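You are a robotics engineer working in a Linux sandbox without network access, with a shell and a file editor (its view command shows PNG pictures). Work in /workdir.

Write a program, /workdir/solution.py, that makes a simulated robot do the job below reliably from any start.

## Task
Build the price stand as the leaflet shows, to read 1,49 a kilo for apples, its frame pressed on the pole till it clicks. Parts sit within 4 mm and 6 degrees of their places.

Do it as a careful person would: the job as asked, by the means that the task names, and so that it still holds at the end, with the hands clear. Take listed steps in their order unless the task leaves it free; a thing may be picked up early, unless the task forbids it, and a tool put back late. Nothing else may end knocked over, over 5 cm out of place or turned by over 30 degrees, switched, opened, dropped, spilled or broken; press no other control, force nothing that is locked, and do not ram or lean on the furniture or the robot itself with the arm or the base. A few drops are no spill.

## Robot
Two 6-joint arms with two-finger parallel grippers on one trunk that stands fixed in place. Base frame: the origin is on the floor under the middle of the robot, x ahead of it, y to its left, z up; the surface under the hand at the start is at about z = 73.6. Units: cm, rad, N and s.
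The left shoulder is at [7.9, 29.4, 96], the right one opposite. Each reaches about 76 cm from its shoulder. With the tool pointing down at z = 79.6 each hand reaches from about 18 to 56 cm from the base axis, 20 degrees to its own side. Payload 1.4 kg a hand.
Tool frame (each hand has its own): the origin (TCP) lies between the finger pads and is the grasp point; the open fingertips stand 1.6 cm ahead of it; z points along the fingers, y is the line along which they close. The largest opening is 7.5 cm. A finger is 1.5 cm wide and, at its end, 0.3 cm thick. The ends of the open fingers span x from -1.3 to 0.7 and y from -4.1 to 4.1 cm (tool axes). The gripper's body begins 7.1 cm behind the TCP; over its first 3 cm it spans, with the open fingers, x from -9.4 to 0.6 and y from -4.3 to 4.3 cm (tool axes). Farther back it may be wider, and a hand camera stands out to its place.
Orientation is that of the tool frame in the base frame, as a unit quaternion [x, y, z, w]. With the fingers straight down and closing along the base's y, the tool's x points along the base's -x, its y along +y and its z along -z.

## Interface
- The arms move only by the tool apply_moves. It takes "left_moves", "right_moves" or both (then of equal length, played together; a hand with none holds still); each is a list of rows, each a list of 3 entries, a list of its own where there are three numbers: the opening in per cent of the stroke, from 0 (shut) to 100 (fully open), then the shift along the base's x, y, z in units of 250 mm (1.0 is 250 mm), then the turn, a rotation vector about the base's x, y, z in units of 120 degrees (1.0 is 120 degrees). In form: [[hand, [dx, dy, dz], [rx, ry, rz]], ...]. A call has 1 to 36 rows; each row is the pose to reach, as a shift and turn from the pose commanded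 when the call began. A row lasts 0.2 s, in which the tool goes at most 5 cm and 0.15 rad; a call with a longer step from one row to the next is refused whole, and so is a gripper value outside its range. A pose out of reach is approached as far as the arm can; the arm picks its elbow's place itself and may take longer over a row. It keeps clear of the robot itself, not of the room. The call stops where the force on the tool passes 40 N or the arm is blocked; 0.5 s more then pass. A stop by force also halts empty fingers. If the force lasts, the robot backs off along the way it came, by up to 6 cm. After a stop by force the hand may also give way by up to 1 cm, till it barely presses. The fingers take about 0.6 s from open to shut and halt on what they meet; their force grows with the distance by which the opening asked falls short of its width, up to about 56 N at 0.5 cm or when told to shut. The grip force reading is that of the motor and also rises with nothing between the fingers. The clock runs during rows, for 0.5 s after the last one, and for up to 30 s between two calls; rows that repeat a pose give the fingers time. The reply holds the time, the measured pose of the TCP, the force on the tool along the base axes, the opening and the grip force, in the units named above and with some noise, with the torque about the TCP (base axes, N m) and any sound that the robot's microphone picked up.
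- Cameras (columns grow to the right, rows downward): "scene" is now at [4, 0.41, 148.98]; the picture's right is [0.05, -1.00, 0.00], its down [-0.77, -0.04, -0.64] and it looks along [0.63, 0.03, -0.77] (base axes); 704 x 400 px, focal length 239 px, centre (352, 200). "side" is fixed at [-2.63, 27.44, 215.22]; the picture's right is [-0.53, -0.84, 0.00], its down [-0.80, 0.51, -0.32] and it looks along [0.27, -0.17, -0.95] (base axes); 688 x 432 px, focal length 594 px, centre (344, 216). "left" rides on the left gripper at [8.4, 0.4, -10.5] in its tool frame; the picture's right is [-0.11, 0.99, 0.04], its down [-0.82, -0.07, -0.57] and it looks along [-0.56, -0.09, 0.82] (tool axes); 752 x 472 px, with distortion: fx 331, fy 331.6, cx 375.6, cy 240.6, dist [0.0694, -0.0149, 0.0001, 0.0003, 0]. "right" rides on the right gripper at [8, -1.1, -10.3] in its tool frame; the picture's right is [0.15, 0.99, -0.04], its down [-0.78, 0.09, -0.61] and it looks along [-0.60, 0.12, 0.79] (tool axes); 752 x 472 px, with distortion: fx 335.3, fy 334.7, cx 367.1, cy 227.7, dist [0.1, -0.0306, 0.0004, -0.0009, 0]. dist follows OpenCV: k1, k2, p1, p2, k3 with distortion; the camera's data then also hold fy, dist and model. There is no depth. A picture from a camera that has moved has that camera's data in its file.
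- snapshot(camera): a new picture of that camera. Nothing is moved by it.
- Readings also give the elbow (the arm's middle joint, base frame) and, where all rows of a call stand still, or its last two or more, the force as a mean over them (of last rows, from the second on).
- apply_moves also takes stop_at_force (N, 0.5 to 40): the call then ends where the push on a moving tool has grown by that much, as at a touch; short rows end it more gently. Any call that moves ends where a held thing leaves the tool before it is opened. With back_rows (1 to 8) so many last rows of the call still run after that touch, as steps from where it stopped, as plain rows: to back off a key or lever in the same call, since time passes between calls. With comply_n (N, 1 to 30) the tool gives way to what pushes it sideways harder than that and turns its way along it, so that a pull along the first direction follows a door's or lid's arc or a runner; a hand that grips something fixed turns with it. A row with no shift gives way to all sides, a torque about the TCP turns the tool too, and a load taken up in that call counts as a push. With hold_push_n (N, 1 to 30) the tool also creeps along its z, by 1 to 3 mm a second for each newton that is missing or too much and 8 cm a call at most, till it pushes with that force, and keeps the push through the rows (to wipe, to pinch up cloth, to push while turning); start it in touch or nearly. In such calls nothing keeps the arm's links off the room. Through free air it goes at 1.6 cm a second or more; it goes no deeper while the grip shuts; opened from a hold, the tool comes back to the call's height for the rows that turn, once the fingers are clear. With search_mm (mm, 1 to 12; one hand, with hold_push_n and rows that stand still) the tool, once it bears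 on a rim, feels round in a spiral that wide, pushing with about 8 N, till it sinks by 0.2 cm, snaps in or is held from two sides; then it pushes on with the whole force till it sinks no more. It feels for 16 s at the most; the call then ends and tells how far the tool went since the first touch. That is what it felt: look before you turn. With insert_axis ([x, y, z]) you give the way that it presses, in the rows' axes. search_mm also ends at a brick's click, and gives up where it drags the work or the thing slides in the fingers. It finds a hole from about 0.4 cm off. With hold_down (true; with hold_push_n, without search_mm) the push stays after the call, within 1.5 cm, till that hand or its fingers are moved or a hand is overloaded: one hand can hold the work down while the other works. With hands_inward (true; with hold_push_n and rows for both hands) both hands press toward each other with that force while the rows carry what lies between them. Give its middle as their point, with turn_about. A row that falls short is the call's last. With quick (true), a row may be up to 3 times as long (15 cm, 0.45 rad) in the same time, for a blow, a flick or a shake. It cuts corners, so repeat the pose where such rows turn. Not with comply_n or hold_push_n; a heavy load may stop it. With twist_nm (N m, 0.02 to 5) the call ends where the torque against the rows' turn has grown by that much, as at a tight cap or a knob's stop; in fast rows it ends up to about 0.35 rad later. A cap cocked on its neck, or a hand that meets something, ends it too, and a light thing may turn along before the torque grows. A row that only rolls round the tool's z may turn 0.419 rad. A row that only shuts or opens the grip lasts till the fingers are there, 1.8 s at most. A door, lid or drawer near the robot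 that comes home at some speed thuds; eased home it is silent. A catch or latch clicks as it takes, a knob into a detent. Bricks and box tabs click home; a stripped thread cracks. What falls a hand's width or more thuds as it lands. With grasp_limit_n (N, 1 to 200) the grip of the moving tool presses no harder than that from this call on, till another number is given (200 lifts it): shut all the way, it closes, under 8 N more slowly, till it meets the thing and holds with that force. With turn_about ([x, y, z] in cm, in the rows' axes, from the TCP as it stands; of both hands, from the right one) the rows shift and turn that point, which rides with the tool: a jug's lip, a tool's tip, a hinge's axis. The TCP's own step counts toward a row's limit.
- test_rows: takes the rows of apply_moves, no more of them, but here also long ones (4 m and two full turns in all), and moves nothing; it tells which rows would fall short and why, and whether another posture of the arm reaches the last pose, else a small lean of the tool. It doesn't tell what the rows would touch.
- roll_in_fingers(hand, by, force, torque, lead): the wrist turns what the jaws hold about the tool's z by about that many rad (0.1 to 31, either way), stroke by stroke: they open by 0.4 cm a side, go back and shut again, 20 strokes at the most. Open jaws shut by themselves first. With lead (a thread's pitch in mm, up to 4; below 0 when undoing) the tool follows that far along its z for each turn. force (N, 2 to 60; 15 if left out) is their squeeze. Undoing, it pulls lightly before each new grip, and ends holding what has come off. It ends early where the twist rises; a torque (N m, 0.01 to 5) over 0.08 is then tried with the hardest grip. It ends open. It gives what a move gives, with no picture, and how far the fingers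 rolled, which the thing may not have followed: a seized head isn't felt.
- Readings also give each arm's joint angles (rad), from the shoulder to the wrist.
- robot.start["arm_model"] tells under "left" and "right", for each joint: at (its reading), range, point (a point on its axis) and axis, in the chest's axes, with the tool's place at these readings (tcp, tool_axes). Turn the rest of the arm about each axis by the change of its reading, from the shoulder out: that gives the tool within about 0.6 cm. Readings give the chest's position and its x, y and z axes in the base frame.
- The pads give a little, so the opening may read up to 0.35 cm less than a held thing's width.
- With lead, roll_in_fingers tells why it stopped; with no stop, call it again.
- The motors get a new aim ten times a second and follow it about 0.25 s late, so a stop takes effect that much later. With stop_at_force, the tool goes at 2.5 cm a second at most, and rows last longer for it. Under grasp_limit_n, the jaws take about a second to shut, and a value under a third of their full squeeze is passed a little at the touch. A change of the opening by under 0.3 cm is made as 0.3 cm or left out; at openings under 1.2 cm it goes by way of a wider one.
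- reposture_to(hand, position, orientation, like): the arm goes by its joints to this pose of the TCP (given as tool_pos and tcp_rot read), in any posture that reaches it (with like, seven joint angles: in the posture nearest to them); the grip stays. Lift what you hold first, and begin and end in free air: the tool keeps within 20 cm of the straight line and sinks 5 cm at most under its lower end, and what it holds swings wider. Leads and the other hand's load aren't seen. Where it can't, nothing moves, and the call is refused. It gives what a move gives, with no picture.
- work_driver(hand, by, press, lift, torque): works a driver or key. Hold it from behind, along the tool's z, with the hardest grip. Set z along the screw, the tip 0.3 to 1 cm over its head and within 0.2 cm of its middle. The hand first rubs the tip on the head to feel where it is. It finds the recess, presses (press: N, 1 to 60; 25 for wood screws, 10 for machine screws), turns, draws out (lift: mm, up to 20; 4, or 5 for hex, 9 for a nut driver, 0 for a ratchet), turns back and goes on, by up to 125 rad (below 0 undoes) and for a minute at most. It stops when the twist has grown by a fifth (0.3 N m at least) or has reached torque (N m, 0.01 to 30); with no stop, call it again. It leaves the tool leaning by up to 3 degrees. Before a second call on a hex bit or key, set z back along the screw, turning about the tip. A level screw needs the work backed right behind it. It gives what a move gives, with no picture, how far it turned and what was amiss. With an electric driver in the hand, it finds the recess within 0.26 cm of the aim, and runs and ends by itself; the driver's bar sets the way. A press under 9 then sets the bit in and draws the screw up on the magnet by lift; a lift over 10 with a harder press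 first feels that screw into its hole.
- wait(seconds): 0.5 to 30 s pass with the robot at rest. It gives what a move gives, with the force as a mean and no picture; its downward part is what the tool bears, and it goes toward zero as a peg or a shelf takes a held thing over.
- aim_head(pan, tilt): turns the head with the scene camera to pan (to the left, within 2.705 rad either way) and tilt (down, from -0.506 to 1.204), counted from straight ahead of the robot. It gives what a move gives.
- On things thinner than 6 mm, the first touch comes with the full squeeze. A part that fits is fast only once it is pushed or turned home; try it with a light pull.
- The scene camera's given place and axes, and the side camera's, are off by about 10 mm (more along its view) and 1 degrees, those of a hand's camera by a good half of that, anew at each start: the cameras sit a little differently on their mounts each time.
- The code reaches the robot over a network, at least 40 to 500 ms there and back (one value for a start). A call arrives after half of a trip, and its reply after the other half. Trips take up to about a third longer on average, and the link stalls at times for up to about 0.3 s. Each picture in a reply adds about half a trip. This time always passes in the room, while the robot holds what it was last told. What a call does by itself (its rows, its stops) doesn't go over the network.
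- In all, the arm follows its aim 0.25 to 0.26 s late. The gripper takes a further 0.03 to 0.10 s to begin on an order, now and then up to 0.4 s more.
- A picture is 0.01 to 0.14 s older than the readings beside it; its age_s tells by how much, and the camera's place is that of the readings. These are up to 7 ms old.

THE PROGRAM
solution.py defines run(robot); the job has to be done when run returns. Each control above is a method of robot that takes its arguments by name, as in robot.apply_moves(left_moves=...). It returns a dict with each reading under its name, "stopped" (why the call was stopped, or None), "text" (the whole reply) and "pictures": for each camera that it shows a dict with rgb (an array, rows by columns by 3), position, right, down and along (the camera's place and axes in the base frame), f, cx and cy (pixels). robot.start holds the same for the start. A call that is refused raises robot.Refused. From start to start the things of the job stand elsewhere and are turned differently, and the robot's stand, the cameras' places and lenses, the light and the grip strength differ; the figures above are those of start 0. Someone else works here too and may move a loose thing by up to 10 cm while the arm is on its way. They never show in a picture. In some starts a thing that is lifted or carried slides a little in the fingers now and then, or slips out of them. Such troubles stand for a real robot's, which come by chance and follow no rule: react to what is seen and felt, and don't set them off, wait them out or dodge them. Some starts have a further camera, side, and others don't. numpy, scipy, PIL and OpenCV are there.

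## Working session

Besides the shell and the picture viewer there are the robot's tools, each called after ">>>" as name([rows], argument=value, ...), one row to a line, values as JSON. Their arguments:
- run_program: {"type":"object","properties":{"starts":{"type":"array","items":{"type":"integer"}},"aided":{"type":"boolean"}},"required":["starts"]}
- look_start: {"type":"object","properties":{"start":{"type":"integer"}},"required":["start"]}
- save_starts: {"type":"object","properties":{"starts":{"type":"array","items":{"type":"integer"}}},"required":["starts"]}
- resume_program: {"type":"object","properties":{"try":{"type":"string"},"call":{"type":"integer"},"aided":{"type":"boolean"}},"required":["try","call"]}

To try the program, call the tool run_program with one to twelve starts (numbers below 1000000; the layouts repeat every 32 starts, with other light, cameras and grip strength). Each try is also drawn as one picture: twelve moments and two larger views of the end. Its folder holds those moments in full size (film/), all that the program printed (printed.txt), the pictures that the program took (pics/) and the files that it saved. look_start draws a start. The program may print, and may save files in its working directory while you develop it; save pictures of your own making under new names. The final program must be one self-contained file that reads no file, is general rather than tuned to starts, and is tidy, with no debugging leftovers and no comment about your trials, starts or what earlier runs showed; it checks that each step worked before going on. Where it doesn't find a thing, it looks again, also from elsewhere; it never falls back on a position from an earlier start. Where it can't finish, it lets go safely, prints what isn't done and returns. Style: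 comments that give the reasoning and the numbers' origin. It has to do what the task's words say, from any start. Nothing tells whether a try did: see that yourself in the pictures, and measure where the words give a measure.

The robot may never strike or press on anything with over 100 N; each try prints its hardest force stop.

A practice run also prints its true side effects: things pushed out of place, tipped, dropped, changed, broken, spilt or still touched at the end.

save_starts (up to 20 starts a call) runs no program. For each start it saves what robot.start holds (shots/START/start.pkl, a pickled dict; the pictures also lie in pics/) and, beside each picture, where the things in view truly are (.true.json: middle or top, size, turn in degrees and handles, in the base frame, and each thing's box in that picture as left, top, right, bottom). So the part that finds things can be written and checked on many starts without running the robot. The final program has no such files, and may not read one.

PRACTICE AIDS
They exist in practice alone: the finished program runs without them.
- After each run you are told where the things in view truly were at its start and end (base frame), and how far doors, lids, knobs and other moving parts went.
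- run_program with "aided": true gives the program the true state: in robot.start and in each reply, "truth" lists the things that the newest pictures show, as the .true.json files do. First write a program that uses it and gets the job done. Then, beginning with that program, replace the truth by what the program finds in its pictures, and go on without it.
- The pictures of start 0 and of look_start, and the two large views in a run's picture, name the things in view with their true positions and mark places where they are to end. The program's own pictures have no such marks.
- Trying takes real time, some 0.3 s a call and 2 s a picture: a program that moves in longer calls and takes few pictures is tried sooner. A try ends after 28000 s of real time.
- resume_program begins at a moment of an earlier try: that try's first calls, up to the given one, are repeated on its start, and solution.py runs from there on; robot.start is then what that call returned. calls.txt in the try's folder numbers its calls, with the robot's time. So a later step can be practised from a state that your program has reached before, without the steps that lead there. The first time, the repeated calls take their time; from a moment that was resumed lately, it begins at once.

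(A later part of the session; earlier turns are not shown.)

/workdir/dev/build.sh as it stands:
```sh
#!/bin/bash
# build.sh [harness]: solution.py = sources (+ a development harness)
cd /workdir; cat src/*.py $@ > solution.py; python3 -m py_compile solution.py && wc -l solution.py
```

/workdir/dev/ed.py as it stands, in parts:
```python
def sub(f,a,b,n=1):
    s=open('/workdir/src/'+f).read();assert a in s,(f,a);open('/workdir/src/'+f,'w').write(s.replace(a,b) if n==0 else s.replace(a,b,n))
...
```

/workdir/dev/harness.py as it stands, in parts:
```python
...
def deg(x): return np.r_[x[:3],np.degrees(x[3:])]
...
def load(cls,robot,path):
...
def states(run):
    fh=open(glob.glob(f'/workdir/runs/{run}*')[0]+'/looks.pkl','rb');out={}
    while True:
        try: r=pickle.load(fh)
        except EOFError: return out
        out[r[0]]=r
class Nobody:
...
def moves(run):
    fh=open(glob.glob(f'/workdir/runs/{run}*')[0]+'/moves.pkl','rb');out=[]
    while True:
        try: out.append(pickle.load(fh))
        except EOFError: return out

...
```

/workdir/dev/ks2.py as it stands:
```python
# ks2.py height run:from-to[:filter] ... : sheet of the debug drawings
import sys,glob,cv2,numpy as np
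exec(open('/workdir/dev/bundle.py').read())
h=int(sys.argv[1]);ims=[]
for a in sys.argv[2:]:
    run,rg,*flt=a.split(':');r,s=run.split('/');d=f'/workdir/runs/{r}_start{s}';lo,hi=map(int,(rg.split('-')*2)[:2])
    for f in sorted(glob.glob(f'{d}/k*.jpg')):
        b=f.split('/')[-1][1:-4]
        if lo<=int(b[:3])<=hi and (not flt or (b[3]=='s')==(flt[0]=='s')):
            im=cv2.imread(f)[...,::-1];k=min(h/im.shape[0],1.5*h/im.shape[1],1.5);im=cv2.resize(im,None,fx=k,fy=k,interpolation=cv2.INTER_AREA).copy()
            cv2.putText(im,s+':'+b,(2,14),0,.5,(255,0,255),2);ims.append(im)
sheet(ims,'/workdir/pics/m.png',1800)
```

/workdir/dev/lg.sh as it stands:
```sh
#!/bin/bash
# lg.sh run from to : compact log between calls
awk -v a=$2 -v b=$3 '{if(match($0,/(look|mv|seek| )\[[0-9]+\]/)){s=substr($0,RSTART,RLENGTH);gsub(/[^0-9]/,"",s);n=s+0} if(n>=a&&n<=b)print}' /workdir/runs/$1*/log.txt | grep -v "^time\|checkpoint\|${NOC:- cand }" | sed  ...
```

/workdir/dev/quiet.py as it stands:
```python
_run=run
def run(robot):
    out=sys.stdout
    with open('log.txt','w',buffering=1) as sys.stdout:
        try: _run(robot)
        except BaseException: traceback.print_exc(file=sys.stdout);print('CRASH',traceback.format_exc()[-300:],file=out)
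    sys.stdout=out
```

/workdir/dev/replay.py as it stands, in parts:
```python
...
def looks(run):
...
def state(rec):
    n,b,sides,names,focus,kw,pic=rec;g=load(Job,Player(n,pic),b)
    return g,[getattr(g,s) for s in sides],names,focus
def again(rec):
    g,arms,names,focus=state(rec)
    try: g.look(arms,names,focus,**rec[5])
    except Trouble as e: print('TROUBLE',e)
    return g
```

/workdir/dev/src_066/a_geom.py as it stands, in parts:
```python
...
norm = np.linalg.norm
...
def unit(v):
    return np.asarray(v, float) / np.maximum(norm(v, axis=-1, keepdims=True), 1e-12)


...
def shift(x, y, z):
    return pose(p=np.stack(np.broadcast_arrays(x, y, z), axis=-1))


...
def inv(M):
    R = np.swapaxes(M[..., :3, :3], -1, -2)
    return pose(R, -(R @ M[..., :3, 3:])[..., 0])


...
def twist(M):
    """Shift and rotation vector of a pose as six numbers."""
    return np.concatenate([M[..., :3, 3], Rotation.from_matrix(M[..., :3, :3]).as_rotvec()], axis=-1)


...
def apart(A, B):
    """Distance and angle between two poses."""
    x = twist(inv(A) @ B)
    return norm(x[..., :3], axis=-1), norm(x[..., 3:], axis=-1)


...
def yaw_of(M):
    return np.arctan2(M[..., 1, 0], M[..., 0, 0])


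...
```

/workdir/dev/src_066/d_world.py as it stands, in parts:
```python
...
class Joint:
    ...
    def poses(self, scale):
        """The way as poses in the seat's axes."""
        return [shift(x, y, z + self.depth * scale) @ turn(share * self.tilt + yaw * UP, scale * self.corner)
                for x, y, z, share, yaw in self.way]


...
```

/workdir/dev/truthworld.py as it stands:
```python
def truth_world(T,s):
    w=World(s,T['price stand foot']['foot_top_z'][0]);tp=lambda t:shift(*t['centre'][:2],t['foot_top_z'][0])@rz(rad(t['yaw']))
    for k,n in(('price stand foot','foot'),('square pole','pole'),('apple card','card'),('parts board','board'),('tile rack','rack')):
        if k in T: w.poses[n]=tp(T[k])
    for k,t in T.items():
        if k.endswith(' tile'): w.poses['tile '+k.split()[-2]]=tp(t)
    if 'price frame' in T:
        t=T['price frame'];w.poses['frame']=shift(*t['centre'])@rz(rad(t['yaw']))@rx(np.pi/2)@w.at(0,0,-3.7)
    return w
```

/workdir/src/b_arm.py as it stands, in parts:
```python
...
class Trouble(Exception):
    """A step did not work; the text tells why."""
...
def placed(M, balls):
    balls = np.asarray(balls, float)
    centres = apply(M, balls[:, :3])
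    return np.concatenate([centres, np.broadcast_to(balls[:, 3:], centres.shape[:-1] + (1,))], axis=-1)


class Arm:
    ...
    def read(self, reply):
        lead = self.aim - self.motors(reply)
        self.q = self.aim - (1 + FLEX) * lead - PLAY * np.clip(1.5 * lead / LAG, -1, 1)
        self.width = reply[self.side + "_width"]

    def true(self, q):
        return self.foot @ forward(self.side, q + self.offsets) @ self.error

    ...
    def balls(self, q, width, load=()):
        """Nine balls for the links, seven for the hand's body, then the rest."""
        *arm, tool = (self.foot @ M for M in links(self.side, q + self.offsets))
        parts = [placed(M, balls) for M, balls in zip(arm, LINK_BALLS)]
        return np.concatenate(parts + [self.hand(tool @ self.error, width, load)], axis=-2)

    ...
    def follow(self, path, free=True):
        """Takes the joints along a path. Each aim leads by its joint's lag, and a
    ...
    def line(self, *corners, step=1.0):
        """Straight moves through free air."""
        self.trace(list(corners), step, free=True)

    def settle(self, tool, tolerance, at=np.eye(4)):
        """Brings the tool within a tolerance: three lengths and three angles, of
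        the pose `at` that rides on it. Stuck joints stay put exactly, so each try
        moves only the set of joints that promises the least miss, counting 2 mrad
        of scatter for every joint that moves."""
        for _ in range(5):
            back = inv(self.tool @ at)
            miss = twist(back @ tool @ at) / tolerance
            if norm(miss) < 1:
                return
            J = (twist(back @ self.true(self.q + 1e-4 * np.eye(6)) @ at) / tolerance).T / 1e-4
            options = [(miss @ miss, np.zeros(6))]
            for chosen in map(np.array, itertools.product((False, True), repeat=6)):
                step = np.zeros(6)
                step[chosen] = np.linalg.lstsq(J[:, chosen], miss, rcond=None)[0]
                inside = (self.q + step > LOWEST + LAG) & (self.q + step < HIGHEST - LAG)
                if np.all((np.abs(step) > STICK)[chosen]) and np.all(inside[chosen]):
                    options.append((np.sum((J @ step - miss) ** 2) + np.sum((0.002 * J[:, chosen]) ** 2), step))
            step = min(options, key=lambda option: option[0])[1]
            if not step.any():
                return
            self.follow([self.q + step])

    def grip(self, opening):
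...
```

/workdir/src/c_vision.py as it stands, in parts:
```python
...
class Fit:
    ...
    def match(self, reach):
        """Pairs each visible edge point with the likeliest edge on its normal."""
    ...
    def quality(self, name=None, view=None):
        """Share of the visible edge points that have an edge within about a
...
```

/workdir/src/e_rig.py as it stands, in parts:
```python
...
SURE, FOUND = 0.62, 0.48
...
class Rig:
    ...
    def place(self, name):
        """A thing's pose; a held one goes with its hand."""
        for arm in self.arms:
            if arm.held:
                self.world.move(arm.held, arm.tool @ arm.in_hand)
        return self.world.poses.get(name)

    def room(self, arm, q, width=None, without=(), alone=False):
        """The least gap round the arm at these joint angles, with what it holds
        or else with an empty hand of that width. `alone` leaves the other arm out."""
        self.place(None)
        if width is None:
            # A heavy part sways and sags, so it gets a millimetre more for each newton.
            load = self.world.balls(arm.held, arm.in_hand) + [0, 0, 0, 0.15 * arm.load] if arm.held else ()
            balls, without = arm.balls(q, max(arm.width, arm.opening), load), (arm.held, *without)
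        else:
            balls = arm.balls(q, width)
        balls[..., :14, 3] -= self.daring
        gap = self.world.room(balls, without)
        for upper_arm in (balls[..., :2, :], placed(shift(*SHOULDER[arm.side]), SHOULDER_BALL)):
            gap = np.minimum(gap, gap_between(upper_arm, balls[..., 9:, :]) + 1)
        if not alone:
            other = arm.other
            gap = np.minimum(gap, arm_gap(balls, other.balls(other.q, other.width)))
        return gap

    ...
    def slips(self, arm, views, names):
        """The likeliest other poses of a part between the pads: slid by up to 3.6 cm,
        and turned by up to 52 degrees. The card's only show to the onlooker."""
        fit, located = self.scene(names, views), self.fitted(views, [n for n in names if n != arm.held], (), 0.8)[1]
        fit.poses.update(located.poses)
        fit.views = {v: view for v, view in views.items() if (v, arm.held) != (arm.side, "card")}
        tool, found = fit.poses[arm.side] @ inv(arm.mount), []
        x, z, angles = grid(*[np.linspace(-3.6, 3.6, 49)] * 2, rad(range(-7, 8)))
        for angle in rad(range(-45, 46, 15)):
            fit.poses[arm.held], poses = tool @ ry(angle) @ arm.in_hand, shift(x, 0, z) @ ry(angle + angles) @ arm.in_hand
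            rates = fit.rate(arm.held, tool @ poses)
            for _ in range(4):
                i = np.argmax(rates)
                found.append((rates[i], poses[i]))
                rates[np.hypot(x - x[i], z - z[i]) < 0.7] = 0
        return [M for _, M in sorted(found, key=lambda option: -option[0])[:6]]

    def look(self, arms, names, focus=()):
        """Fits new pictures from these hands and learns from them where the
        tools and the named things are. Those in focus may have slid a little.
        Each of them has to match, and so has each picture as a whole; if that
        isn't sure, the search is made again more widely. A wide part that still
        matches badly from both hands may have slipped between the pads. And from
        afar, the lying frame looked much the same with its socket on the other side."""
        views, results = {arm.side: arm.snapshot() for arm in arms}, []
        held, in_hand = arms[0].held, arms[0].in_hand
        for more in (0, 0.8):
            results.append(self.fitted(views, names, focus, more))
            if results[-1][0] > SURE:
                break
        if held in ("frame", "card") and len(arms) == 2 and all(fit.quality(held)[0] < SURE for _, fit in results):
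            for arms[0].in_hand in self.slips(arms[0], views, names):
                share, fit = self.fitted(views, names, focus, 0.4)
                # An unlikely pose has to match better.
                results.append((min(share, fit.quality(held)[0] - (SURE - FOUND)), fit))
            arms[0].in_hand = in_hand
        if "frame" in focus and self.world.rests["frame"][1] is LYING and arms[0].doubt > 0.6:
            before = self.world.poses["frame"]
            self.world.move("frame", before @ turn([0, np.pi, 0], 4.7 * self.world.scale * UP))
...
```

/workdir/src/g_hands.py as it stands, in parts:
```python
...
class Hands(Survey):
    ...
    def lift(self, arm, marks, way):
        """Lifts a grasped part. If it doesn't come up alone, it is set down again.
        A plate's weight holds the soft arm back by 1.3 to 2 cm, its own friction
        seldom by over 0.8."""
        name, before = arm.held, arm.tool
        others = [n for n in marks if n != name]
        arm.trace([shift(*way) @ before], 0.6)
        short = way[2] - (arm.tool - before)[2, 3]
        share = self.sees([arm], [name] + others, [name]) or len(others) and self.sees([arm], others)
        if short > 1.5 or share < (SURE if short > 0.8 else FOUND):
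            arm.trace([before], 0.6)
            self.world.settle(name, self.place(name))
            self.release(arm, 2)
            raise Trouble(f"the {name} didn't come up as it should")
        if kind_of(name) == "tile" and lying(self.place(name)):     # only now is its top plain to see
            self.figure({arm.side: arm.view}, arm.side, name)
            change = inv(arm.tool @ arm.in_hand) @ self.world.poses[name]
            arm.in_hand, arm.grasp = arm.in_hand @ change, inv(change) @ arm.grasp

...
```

```bash
cd /workdir && dev/lg.sh 067_start562 28 110 210 | grep -v "settle\|seek.*True" | sed -E 's/ d[lr]\[[^]]*\]//g' | cut -c1-170
```

```text
 mv[28] l grip 0.0 miss [-0. 0.0 -0.0] F [0.7, 0.4, -1.8] w2.69
 mv[30] l grip 0.0 miss [-0.0 -0. -0.] F [-0.7, 0.0, 0.2] w5.69
 mv[32] l trace 5.0 miss [0.0 0.0 0.0] F [-0.2, 0.5, -2.8]
 look[33] l S[0.8] foot:0.9 d_foot[-0.0 -0.0 0. 0.0 -0.0 0.0]
===== pole
 mv[34] l travel 28.8 miss [-0. -0.0 -0.0] F [0.6, -0.9, -1.8]
 look[35] l S[0.6] board:0.7 card:0.7 pole:0.6 d_pole[-0.0 0.0 -0. -0.4 -0.2 2.4]
 mv[36] l trace 2.5 miss [0. 0.0 -0.1] F [-0.5, 0.2, 1.7]
 look[37] l S[0.6] board:0.7 card:0.8 pole:0.6 d_pole[0.0 0.0 0. 0.0 0. 0.9]
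 mv[38] l trace 3.3 miss [0.0 0.0 -0.] F [0.3, 0.3, 2.0]
 look[39] l S[0.7] board:0.7 card:0.9 pole:0.8 d_pole[0.0 0.0 -0. -0.0 -0.1 1.1]
 mv[42] l grip 0.0 miss [0.0 -0.0 0.0] F [1.6, -0.1, 0.9] w1.36
 mv[44] l trace 3.5 miss [-0.0 0.0 -0.0] F [-0.7, 0.4, -1.6]
 look[45] l S[0.51, 0.5] pole:0.4 board:0.7 card:0.8 d_pole[-0.9 0.0 -0.0 -0.2 7.7 -0.1]
 mv[46] l travel 28.8 miss [-0.0 -0.0 -0.2] F [3.5, -2.3, 0.2]
 mv[47] r travel 39.2 miss [-0.2 -0.1 -0.1] F [0.0, 0.6, 0.9]
 look[49] l+r S[0.56, 0.5] foot:0.87/0.8 pole:0.63/0.4 d_pole[-0.1 0.0 -0.2 0.4 2.0 -0.0] d_foot[0.0 -0.0 -0. -0.0 0.0 -0.1]
off [-0.2 0.0 5.1 0.2 1.8 0.1]
 mv[50] l trace 2.1 miss [-0.1 0.0 1.0] F [1.1, -1.8, 12.4]
 look[52] l+r S[0.55, 0.5] foot:0.84/0.9 pole:0.69/0.4 d_pole[-0.1 -0.0 0.1 -0.0 -0.6 -0.0] d_foot[-0.0 0.0 0. 0.0 -0. 0.0]
off [-0.3 -0.2 4.1 -0.5 0.2 0.0]
 mv[61] l trace 2.9 miss [0.1 -0.9 2.7] F [-3.3, 2.4, 19.9]
 look[63] l+r S[0.6] foot:0.92/0.9 pole:0.71/0.6 d_pole[-0.3 -0.0 -1.5 -0.0 4.1 -0.1] d_foot[-0.0 -0.0 -0. -0.0 0.0 -0.1]
off [0.8 0.0 2.5 0.1 2.1 0.7]
try 2 [0.8 0.0 0.0]
 mv[64] l trace 1.5 miss [-0.0 0.1 -0.2] F [-0.5, -0.4, -1.6]
 look[66] l+r S[0.7] foot:0.93/0.9 pole:0.76/0.6 d_pole[-0.1 -0. 0.1 -0.0 0.5 -0.1] d_foot[0.0 0.0 -0.0 0.0 0. 0.0]
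off [0.4 -0.0 4. -0.0 2.9 0.7]
 mv[67] l trace 1.4 miss [0.1 -0.1 -0.1] F [1.9, -3.4, -0.4]
 look[69] l+r S[0.7] foot:0.92/0.9 pole:0.79/0.7 d_pole[0.2 0.0 0.0 0.2 -1.3 0.0] d_foot[0.0 -0.0 0.0 -0.0 -0.0 0.0]
off [0.2 0.1 2.9 0.4 -1.8 0.0]
 mv[77] l trace 1.8 miss [0.1 -0.4 1.2] F [-2.3, 4.1, 11.8]
 look[79] l+r S[0.6] foot:0.92/0.8 pole:0.77/0.6 d_pole[-0.1 -0.0 -0.0 -0.3 1.2 0.0] d_foot[0.0 0.0 0. 0.0 0.0 -0.0]
off [0.1 0.0 2.4 -0.6 0.5 0.7]
try 2 [0.1 0.0 -0.0]
 mv[80] l trace 1.6 miss [-0.1 0.1 -0.1] F [0.2, 1.5, -3.1]
 look[82] l+r S[0.6] foot:0.93/0.8 pole:0.69/0.7 d_pole[-0.3 0.0 0.1 0.2 2.3 0.1] d_foot[-0.0 0.0 -0.0 0. -0. -0.0]
off [-0.3 -0.0 4.0 -0.4 2.8 0.7]
 mv[83] l trace 1.0 miss [-0.0 -0.1 -0.1] F [1.3, -2.0, -0.2]
 look[85] l+r S[0.7] foot:0.92/0.9 pole:0.81/0.7 d_pole[0.0 -0.0 0.0 -0.1 -0.0 -0.3] d_foot[0.0 -0.0 0. -0.0 -0.0 0.0]
off [-0.0 -0.0 2.9 0.1 -0.1 -0.3]
 [87] apply_moves: NOTE ['stopped in row 4 (left hand): the force on the tool passed its limit at 40 N (the readings are from after the stop); the commanded pose is now t
Trouble with the pole: the left arm was stopped (stopped in row 4 (left hand): the force on the tool passed its limit at 40 N (the readings are from after the stop); the 
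===== pole
 mv[91] r travel 39.2 miss [0.1 -0.0 -0.1] F [0.2, 0.3, -1.0]
 mv[92] l trace 5.0 miss [-0.1 0.1 -0.1] F [0.0, -0.2, -2.8]
 mv[93] l travel 50.9 miss [-0.2 -0.1 -0.2] F [-0.6, -0.9, -2.4]
 mv[96] l travel 51.6 miss [-0.0 0.1 -0.7] F [0.0, 0.0, 1.0]
 mv[97] r travel 46.7 miss [-0.0 0.0 -0.0] F [-3.9, -1.2, -0.5]
 look[99] l+r S[0.7] foot:0.93/0.8 pole:0.88/0.6 d_pole[-0.0 -0.0 -0.1 0.1 1.3 0.2] d_foot[-0.1 0.1 0.0 -0.1 0.2 -0.1]
off [-0.4 -0.2 4.6 -0.8 1.7 0.6]
 mv[100] l trace 1.6 miss [-0.1 -0.0 -0.4] F [0.3, -0.5, 1.1]
 look[102] l+r S[0.6] foot:0.93/0.9 pole:0.73/0.6 d_pole[-0.1 0.0 -0.0 0.1 -0.0 -0.0] d_foot[-0.0 -0. -0. -0.0 0.0 -0.0]
off [-0.1 -0.2 2.5 -0.3 0.5 -0.4]
```

```bash
cd /workdir && dev/lg.sh 067_start562 53 60 120; dev/lg.sh 067_start562 86 90 330;  dev/lg.sh 067_start562 103 150 210 | grep -v "settle\|seek.*True\|look" | cut -c1-100; cat > /tmp/s6.py <<'E'
exec(open('/workdir/dev/replay.py').read())
S=states('067_start562');p=None
for n in sorted(S):
    g=load(Job,Nobody(),S[n][1]);M=g.world.poses.get('board')
    if M is not None and (p is None or norm(M[:2,3]-p)>0.8): p=M[:2,3];print(n,p,np.degrees(yaw_of(M)))
for m in moves('067_start562'):
    if 83<=m[0]<=92: print(m[0],m[1],len(m[3]),m[3][-1],m[6][:,1:4].round(3).ravel())
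E
python3 /tmp/s6.py; python3 dev/ks2.py 400 067/562:45 067/562:49 067/562:85
```

```text
 mv[53] l settle 1.2 miss [-0.2 0.3 1.0] F [-1.9, 1.6, 10.9] w1.34
 mv[54] l settle 1.2 miss [-0.2 0.3 1.0] F [-2.5, 2.7, 11.3] w1.34
 mv[55] l settle 1.2 miss [-0.2 0.3 1.0] F [-2.5, 3.5, 12.3] w1.34
 mv[56] l settle 1.2 miss [-0.2 0.2 1.1] F [-2.4, 4.6, 13.1] w1.34
 mv[57] l settle 1.2 miss [-0.2 0.2 1.1] F [-1.7, 1.3, 11.8] w1.34
 mv[86] l settle 0.2 miss [0.0 0.0 -0.1] F [1.0, -1.6, -1.3] w1.34
 [87] apply_moves: NOTE ['stopped in row 4 (left hand): the force on the tool passed its limit at 40 N (the readings are from after the stop); the commanded pose is now the measured one']
Trouble with the pole: the left arm was stopped (stopped in row 4 (left hand): the force on the tool passed its limit at 40 N (the readings are from after the stop); the commanded pose is now the measured one)
===== pole
 mv[111] l trace 1.8 miss [0.1 -0.1 0.9] F [-2.4, 5.6, 9.9]
off [0.2 0.0 2.4 -0.2 -1.1 0.2]
try 2 [0.2 0.0 -0.0]
 mv[114] l trace 1.6 miss [0.0 -0.0 -0.0] F [0.1, 0.4, -2.5]
off [0.2 0.0 4.0 -0.4 0.0 0.3]
 mv[117] l trace 1.0 miss [0.0 -0.2 -0.3] F [-0.7, -0.1, 1.4]
off [-0.1 0.0 2.5 0.2 3.0 -0.2]
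 mv[128] l trace 1.8 miss [0.1 -0.2 0.9] F [-4.3, 6.0, 8.2]
off [0.2 0.0 2.2 -0.1 0.1 0.4]
try 2 [0.2 0.0 -0.2]
 mv[131] l trace 1.8 miss [-0.0 -0.0 -0.1] F [0.2, 0.1, -1.7]
off [0.0 0.0 1.8 -0.2 -0.2 0.3]
 mv[134] l trace 1.3 miss [0.0 0.2 -0.1] F [-0.2, 0.2, -2.4]
off [-0.5 -0.0 2.9 -0.1 1.3 0.0]
 mv[143] l trace 1.7 miss [0.3 -0.7 1.2] F [-3.2, 3.5, 7.1]
off [0.2 0.2 2.5 0.1 3.5 0.6]
try 2 [0.2 0.2 0.0]
 mv[146] l trace 1.5 miss [-0.0 0.0 -0.1] F [0.2, -0.6, -3.2]
off [0.0 0.1 3.9 -0.2 4.5 0.7]
 mv[149] l trace 1.3 miss [0.0 -0.0 -0.0] F [1.8, -2.7, -0.8]
7 [38.96 38.44] -68.6672625599608
97 [38.41 33.95] -76.01945866095299
83 left 3 [-0.88  0.34  1.95  0.69  0.17  0.6 ] [-0.04 -0.02 -0.04  0.04  0.02  0.02]
86 left 1 [-0.88  0.34  1.95  0.68  0.16  0.59] [-0.04 -0.02 -0.04  0.04  0.02  0.02]
91 right 19 [-0.85  0.    1.6   1.2   0.    0.  ] [-0.03 -0.02 -0.02  0.03  0.02  0.02]
92 left 9 [-0.88  0.28  1.84  0.87  0.16  0.59] [-0.04 -0.02 -0.04  0.04  0.02  0.03]
```

View /workdir/pics/m.png

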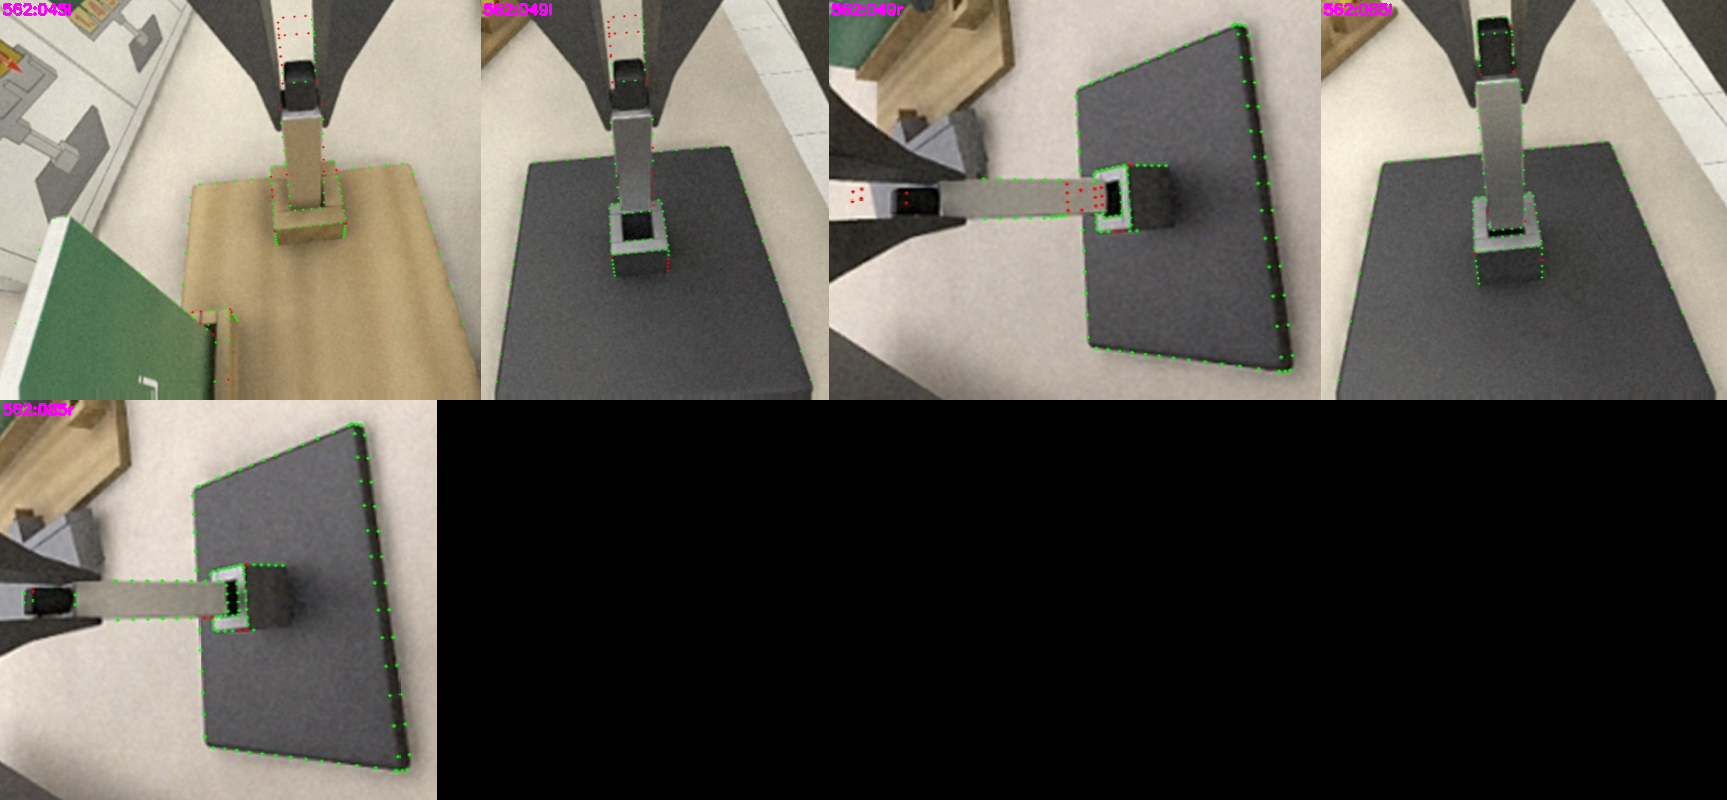

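```bash
cd /workdir && grep -E "mv\[(50|5[3-7]|7[0-4])\]" runs/067_start562/log.txt | sed -E 's/ +/ /g' | cut -c1-120; cat > /tmp/s7.py <<'E'
import glob,re,numpy as np
R=[]
for f in sum((glob.glob(f'/workdir/runs/{r}_*/log.txt') for r in ('049','051','066','067')),[]):
    for l in open(f):
        m=re.match(r'\s+mv\[(\d+)\] . (settle|travel) ([\d.]+) miss \[([^]]*)\] q \[([^]]*)\] F \[([^]]*)\]',l)
        if m: R.append((m[2],np.linalg.norm(np.array(m[4].split(),float)),np.abs(np.array(m[5].split(),float)).max(),np.linalg.norm(np.array(m[6].split(','),float))))
for k in ('settle','travel'):
    A=np.array([r[1:] for r in R if r[0]==k]);print(k,len(A));print(np.percentile(A,[50,90,97,99,99.7],axis=0).round(2).T)
E
python3 /tmp/s7.py; grep -hE "look.* [lr] doubt.*\] pole:" runs/0{49,51,66,67}_*/log.txt | sed -E 's/.*\] pole:([0-9.]+).*/\1/' | sort -n | tr '\n' ' '
```

```text
 mv[50] l trace 2.1 miss [-0.19 0.09 1.03] q [ -3 -9 -31 57 -2 -6] F [1.1, -1.8, 12.4]
 mv[53] l settle 1.2 miss [-0.26 0.34 1.08] q [ 1 -33 2 31 2 0] F [-1.9, 1.6, 10.9] w1.34
 mv[54] l settle 1.2 miss [-0.28 0.33 1.08] q [ 0 -32 0 33 0 -4] F [-2.5, 2.7, 11.3] w1.34
 mv[55] l settle 1.2 miss [-0.26 0.32 1.09] q [ 0 -31 -1 34 0 1] F [-2.5, 3.5, 12.3] w1.34
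 mv[56] l settle 1.2 miss [-0.2 0.29 1.11] q [ 1 -30 -4 34 0 -3] F [-2.4, 4.6, 13.1] w1.34
 mv[57] l settle 1.2 miss [-0.22 0.29 1.11] q [ 0 -34 2 28 0 -3] F [-1.7, 1.3, 11.8] w1.34
 mv[70] l settle 0.4 miss [ 0.16 -0.01 -0. ] q [ 3 -2 2 -7 0 4] F [0.4, -1.3, -0.9] w1.34
 mv[71] l settle 0.2 miss [-0.1 0.02 -0.01] q [-1 1 0 3 1 -1] F [0.7, -0.9, -0.3] w1.34
 mv[72] l settle 0.2 miss [-0.02 -0.04 0.03] q [ 0 -4 4 -5 2 0] F [1.6, -1.5, -0.3] w1.34
 mv[73] l settle 0.1 miss [-0.03 -0.03 0.02] q [-1 2 -4 5 1 -1] F [0.7, 0.2, -1.0] w1.34
settle 1506
[[ 0.14  0.37  0.68  1.64  1.84]
 [ 5.   11.   22.85 59.7  68.  ]
 [ 2.08  4.16  5.66  7.67 10.64]]
travel 2280
[[ 0.21  0.42  0.65  0.99  1.45]
 [ 7.   15.   23.   32.21 42.16]
 [ 2.93  4.94  6.44 11.61 13.81]]
0.49 0.56 0.58 0.60 0.62 0.65 0.68 0.69 0.69 0.70 0.72 0.73 0.73 0.73 0.74 0.74 0.75 0.76 0.76 0.77 0.77 0.78 0.78 0.78 0.79 0.79 0.79 0.80 0.80 0.80 0.81 0.81 0.81 0.82 0.83 0.83 0.84 0.84 0.84 0.84 0.85 0.86 0.86 0.86 0.86 0.87 0.88 0.89 0.90 0.90 0.91 0.93 
```

```bash
cd /workdir && python3 - <<'E'
exec(open('/workdir/dev/ed.py').read())
sub('b_arm.py','''            self.follow([self.q + step])
''','''            before, goal = self.tool, self.true(self.q + step)
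            self.follow([self.q + step])
            if apart(before, goal)[0] > 0.6 + 3 * apart(before, self.tool)[0]:      # something is in the way
                return
''')
sub('e_rig.py','''        if held in ("frame", "card") and len(arms) == 2 and all(fit.quality(held)[0] < SURE for _, fit in results):''',
'''        plain = held in focus and (held == "pole" or held in ("frame", "card") and len(arms) == 2)
        if plain and all(fit.quality(held)[0] < SURE for _, fit in results):''')
sub('e_rig.py','''A wide part that still
        matches badly from both hands may have slipped between the pads.''','''A held part that still
        matches badly, though in plain view, may have slipped between the pads.''')
sub('g_hands.py','''        name, before = arm.held, arm.tool
''','''        name, before, ground = arm.held, arm.tool, self.lowest(arm.held)
''')
sub('g_hands.py','''            raise Trouble(f"the {name} didn't come up as it should")
''','''            raise Trouble(f"the {name} didn't come up as it should")
        slid = ground + way[2] - self.lowest(name)
        if slid > 0.7:
            arm.line(shift(*min(slid, 3) * unit(way)) @ arm.tool, step=0.6)
''')
sub('e_rig.py','''    def room(self, arm, q''','''    def lowest(self, name):
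        return placed(self.place(name), self.world.balls(name))[:, 2].min()

    def room(self, arm, q''')
E
cat > /tmp/s8.py <<'E'
exec(open('/workdir/dev/replay.py').read())
k=0
for f in sorted(sum((glob.glob(f'/workdir/runs/{r}_*/log.txt') for r in ('046','049','051','066','067')),[])):
    for l in open(f):
        m=re.match(r' look\[(\d+)\].* pole:([\d./]+).*d_pole',l)
        if m and np.mean([float(x) for x in m[2].split('/')])<0.63:
            run=f.split('/')[-2];rec=looks(run)[int(m[1])];g0,arms,names,focus=state(rec)
            if arms[0].held!='pole': continue
            k+=1
            if k%2!=int(sys.argv[1]): continue
            t=time.time();g=again(rec);a=getattr(g,arms[0].side)
            print(run,m[1],m[2],g.shares,deg(twist(inv(arms[0].in_hand)@a.in_hand)).round(1),'%.0fs'%(time.time()-t),flush=True)
E
(timeout 550 python3 /tmp/s8.py 0 > /tmp/1.txt 2>&1 & timeout 550 python3 /tmp/s8.py 1 > /tmp/2.txt 2>&1; wait); cat /tmp/1.txt /tmp/2.txt | sort | sed -E 's/ +/ /g'
```

```text
046_start416 58 0.37/0.71 [0.64] [ 0. -0. -0. -0.4 -0.1 -0.1] 1s
046_start416 72 0.43/0.69 [0.63] [ 0. -0.2 -0.1 -2.4 0.1 0. ] 1s
046_start420 59 0.52/0.72 [0.65] [ 0. -0. -0. -0.4 -0.1 -0. ] 1s
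046_start424 43 0.57 [0.59, 0.65] [ 0. -0.1 0. 0.5 0.2 -0. ] 1s
046_start424 50 0.46/0.73 [0.63] [ 0. -0. 0. 0.3 -0.2 0.1] 1s
046_start433 61 0.60/0.65 [0.63] [ 0. -0. 0. 0.5 -0.1 -0. ] 1s
046_start436 56 0.64/0.54 [0.61, 0.61, 0.46, 0.43, 0.4, 0.45, 0.43, 0.23] [-0. -0.1 -0. -0.5 -0.1 -0.1] 11s
049_start459 45 0.60 [0.6, 0.6, 0.46, 0.48, 0.37, 0.26, 0.46, 0.2] [-0.1 0. 0. 0.3 0.5 -0.1] 5s
049_start469 50 0.29/0.68 [0.55, 0.55, 0.39, 0.2, 0.22, 0.39, 0.42, 0.27] [ 0. -0.1 -0. -0.3 -0.4 -0. ] 18s
049_start469 53 0.46/0.77 [0.61, 0.61, 0.52, 0.44, 0.52, 0.44, 0.45, 0.37] [-0. 0.1 0. 0.6 0. -0.1] 12s
049_start469 61 0.52/0.69 [0.64] [-0. -0.1 0. 0.9 -0.1 0. ] 1s
049_start474 37 0.27/0.79 [0.66] [ 0. -0.1 -0. -0.9 -0.1 0.2] 1s
049_start479 46 0.58 [0.51, 0.51, 0.52, 0.53, 0.47, 0.4, 0.44, 0.36] [-0. -0.1 2. -5.6 0.5 -0.1] 5s
049_start479 67 0.56/0.65 [0.61, 0.62, 0.5, 0.52, 0.49, 0.48, 0.18, 0.39] [-0. 0.1 -0. 0.7 0. -0. ] 12s
051_start486 57 0.45/0.73 [0.64] [ 0. -0.2 -0.1 -2.5 0.1 0. ] 1s
051_start487 45 0.56 [0.49, 0.5, 0.51, 0.51, 0.51, 0.38, 0.52, 0.43] [-0.1 -0.6 1.5 -7.3 0.6 -0. ] 6s
051_start487 86 0.33/0.80 [0.37, 0.37] [0. 0. 0. 0. 0. 0.] 3s
051_start490 56 0.45/0.74 [0.66] [ 0. -0.1 0. -0.5 -0.1 -0. ] 1s
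051_start499 70 0.37/0.82 [0.63] [-0. -0.2 -0.1 -0.2 0.3 -0. ] 1s
051_start503 30 0.53/0.72 [0.64] [-0. -0. -0. 0.1 0.2 -0.1] 1s
066_start512 61 0.49/0.62 [0.62, 0.61, 0.48, 0.44, 0.35, 0.4, 0.33, 0.32] [-0.1 0. -0. 0.1 0.6 0.1] 12s
066_start524 63 0.41/0.78 [0.68] [-0. 0.2 -0. 1.1 0. 0.2] 1s
066_start531 47 0.62 [0.62, 0.6, 0.14, 0.35, 0.39, 0.18, 0.38, 0.45] [ 0. 0. -0. 0.2 -0.2 0. ] 5s
066_start531 64 0.54/0.68 [0.63] [ 0. 0. -0. 0.3 -0. 0. ] 1s
067_start552 58 0.34/0.87 [0.72] [ 0. -0.3 -0.1 -3. -0.1 0. ] 1s
067_start560 67 0.50/0.75 [0.66] [-0. 0.1 -0. 0.1 0.1 -0.1] 2s
067_start561 62 0.28/0.79 [0.65] [ 0. -0. -0. -0.5 -0. -0. ] 1s
067_start562 116 0.62/0.56 [0.6, 0.6, 0.56, 0.47, 0.55, 0.42, 0.38, 0.34] [-0.1 -0. -0.1 -0.1 1.2 0. ] 12s
067_start562 45 0.49 [0.51, 0.53, 0.58, 0.46, 0.59, 0.6, 0.46, 0.63] [ 5.9 0. 0.5 -0. -48.2 -0. ] 6s
067_start562 49 0.63/0.49 [0.56, 0.55, 0.57, 0.57, 0.52, 0.57, 0.48, 0.49] [ 0.9 0. -1.6 0.4 -6.4 -0.2] 19s
067_start562 52 0.69/0.45 [0.55, 0.55, 0.56, 0.57, 0.4, 0.56, 0.44, 0.39] [ 1.1 0. -1.4 0.1 -8.5 -0.1] 13s
TROUBLE the pole and the foot can't be seen where expected
```

```bash
cd /workdir && python3 - <<'E'
exec(open('/workdir/dev/ed.py').read())
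sub('e_rig.py','''        and turned by up to 52 degrees. The card's only show to the onlooker."""
''','''        and turned by up to 52 degrees. The card's only show to the onlooker, and a
        hand alone can only tell how far the pole has sunk."""
        if len(views) == 1:
            return arm.in_hand @ shift(0, 0, -np.linspace(0.8, 2.4, 5))
''')
E
cat > /tmp/s9.py <<'E'
exec(open('/workdir/dev/replay.py').read())
for c in sys.argv[1:]:
    r,n=c.split(':');rec=looks(r.replace('/','_start'))[int(n)];g0,arms,names,focus=state(rec)
    t=time.time();g=again(rec);a=getattr(g,arms[0].side)
    print(c,g.shares,deg(twist(inv(arms[0].in_hand)@a.in_hand)).round(1) if a.held else '','%.0fs'%(time.time()-t),flush=True)
E
python3 /tmp/s9.py 067/562:45 051/487:45 049/479:46 049/459:45 066/531:47; dev/tr.sh 067_start554;dev/tr.sh 067_start559; dev/tr.sh 067_start560; dev/lg.sh 067_start547 27 34 160
```

```text
067/562:45 [0.51, 0.53, 0.38, 0.54, 0.61, 0.59, 0.56] [-0.1  0.  -1.9  0.3 -0.  -0. ] 4s
051/487:45 [0.49, 0.5, 0.41, 0.4, 0.38, 0.1, 0.34] [-0.  -0.1  0.  -0.4  0.4 -0. ] 4s
049/479:46 [0.51, 0.51, 0.44, 0.44, 0.27, 0.28, 0.53] [ 0.   0.5 -0.   1.2 -0.1  0. ] 3s
049/459:45 [0.6, 0.6, 0.46, 0.46, 0.45, 0.22, 0.24] [-0.1  0.   0.   0.3  0.5 -0.1] 3s
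066/531:47 [0.62, 0.6, 0.43, 0.39, 0.39, 0.43, 0.33] [ 0.   0.  -0.   0.2 -0.2  0. ] 3s
067_start554
   277 card: the card can't be seen where expected
067_start559
   306 card: the card has turned in the fingers
067_start560
   13 foot: the foot can't be seen where expected
   93 frame: the left arm was stopped (stopped in row 7 (left hand): the hel
 mv[27] l grip 0.0 miss [0.0 -0.1 0.0] F [-0.5, 3.0, 5.2] w2.58
 mv[29] l grip 0.0 miss [0. 0. 0.] F [-0.9, 1.6, 0.5] w5.57
 [31] apply_moves: NOTE ["left hand out of reach, approached as far as the arm can: row 6 (row 6: the arm would meet the robot's body; short by 0.4 cm and 0.0 r
 mv[33] l trace 5.0 miss [0.7 -0.7 -1.6] F [0.5, 0.5, 0.0]
 look[34] l S[0.8] foot:0.8 dl[0.2 -0.0 0.1 -0.1 0.1 0.1] d_foot[0.0 0.0 0. -0. 0. -0.0]
===== pole
```

```bash
cd /workdir && dev/build.sh dev/harness.py dev/quiet.py
```

```text
2484 solution.py
```

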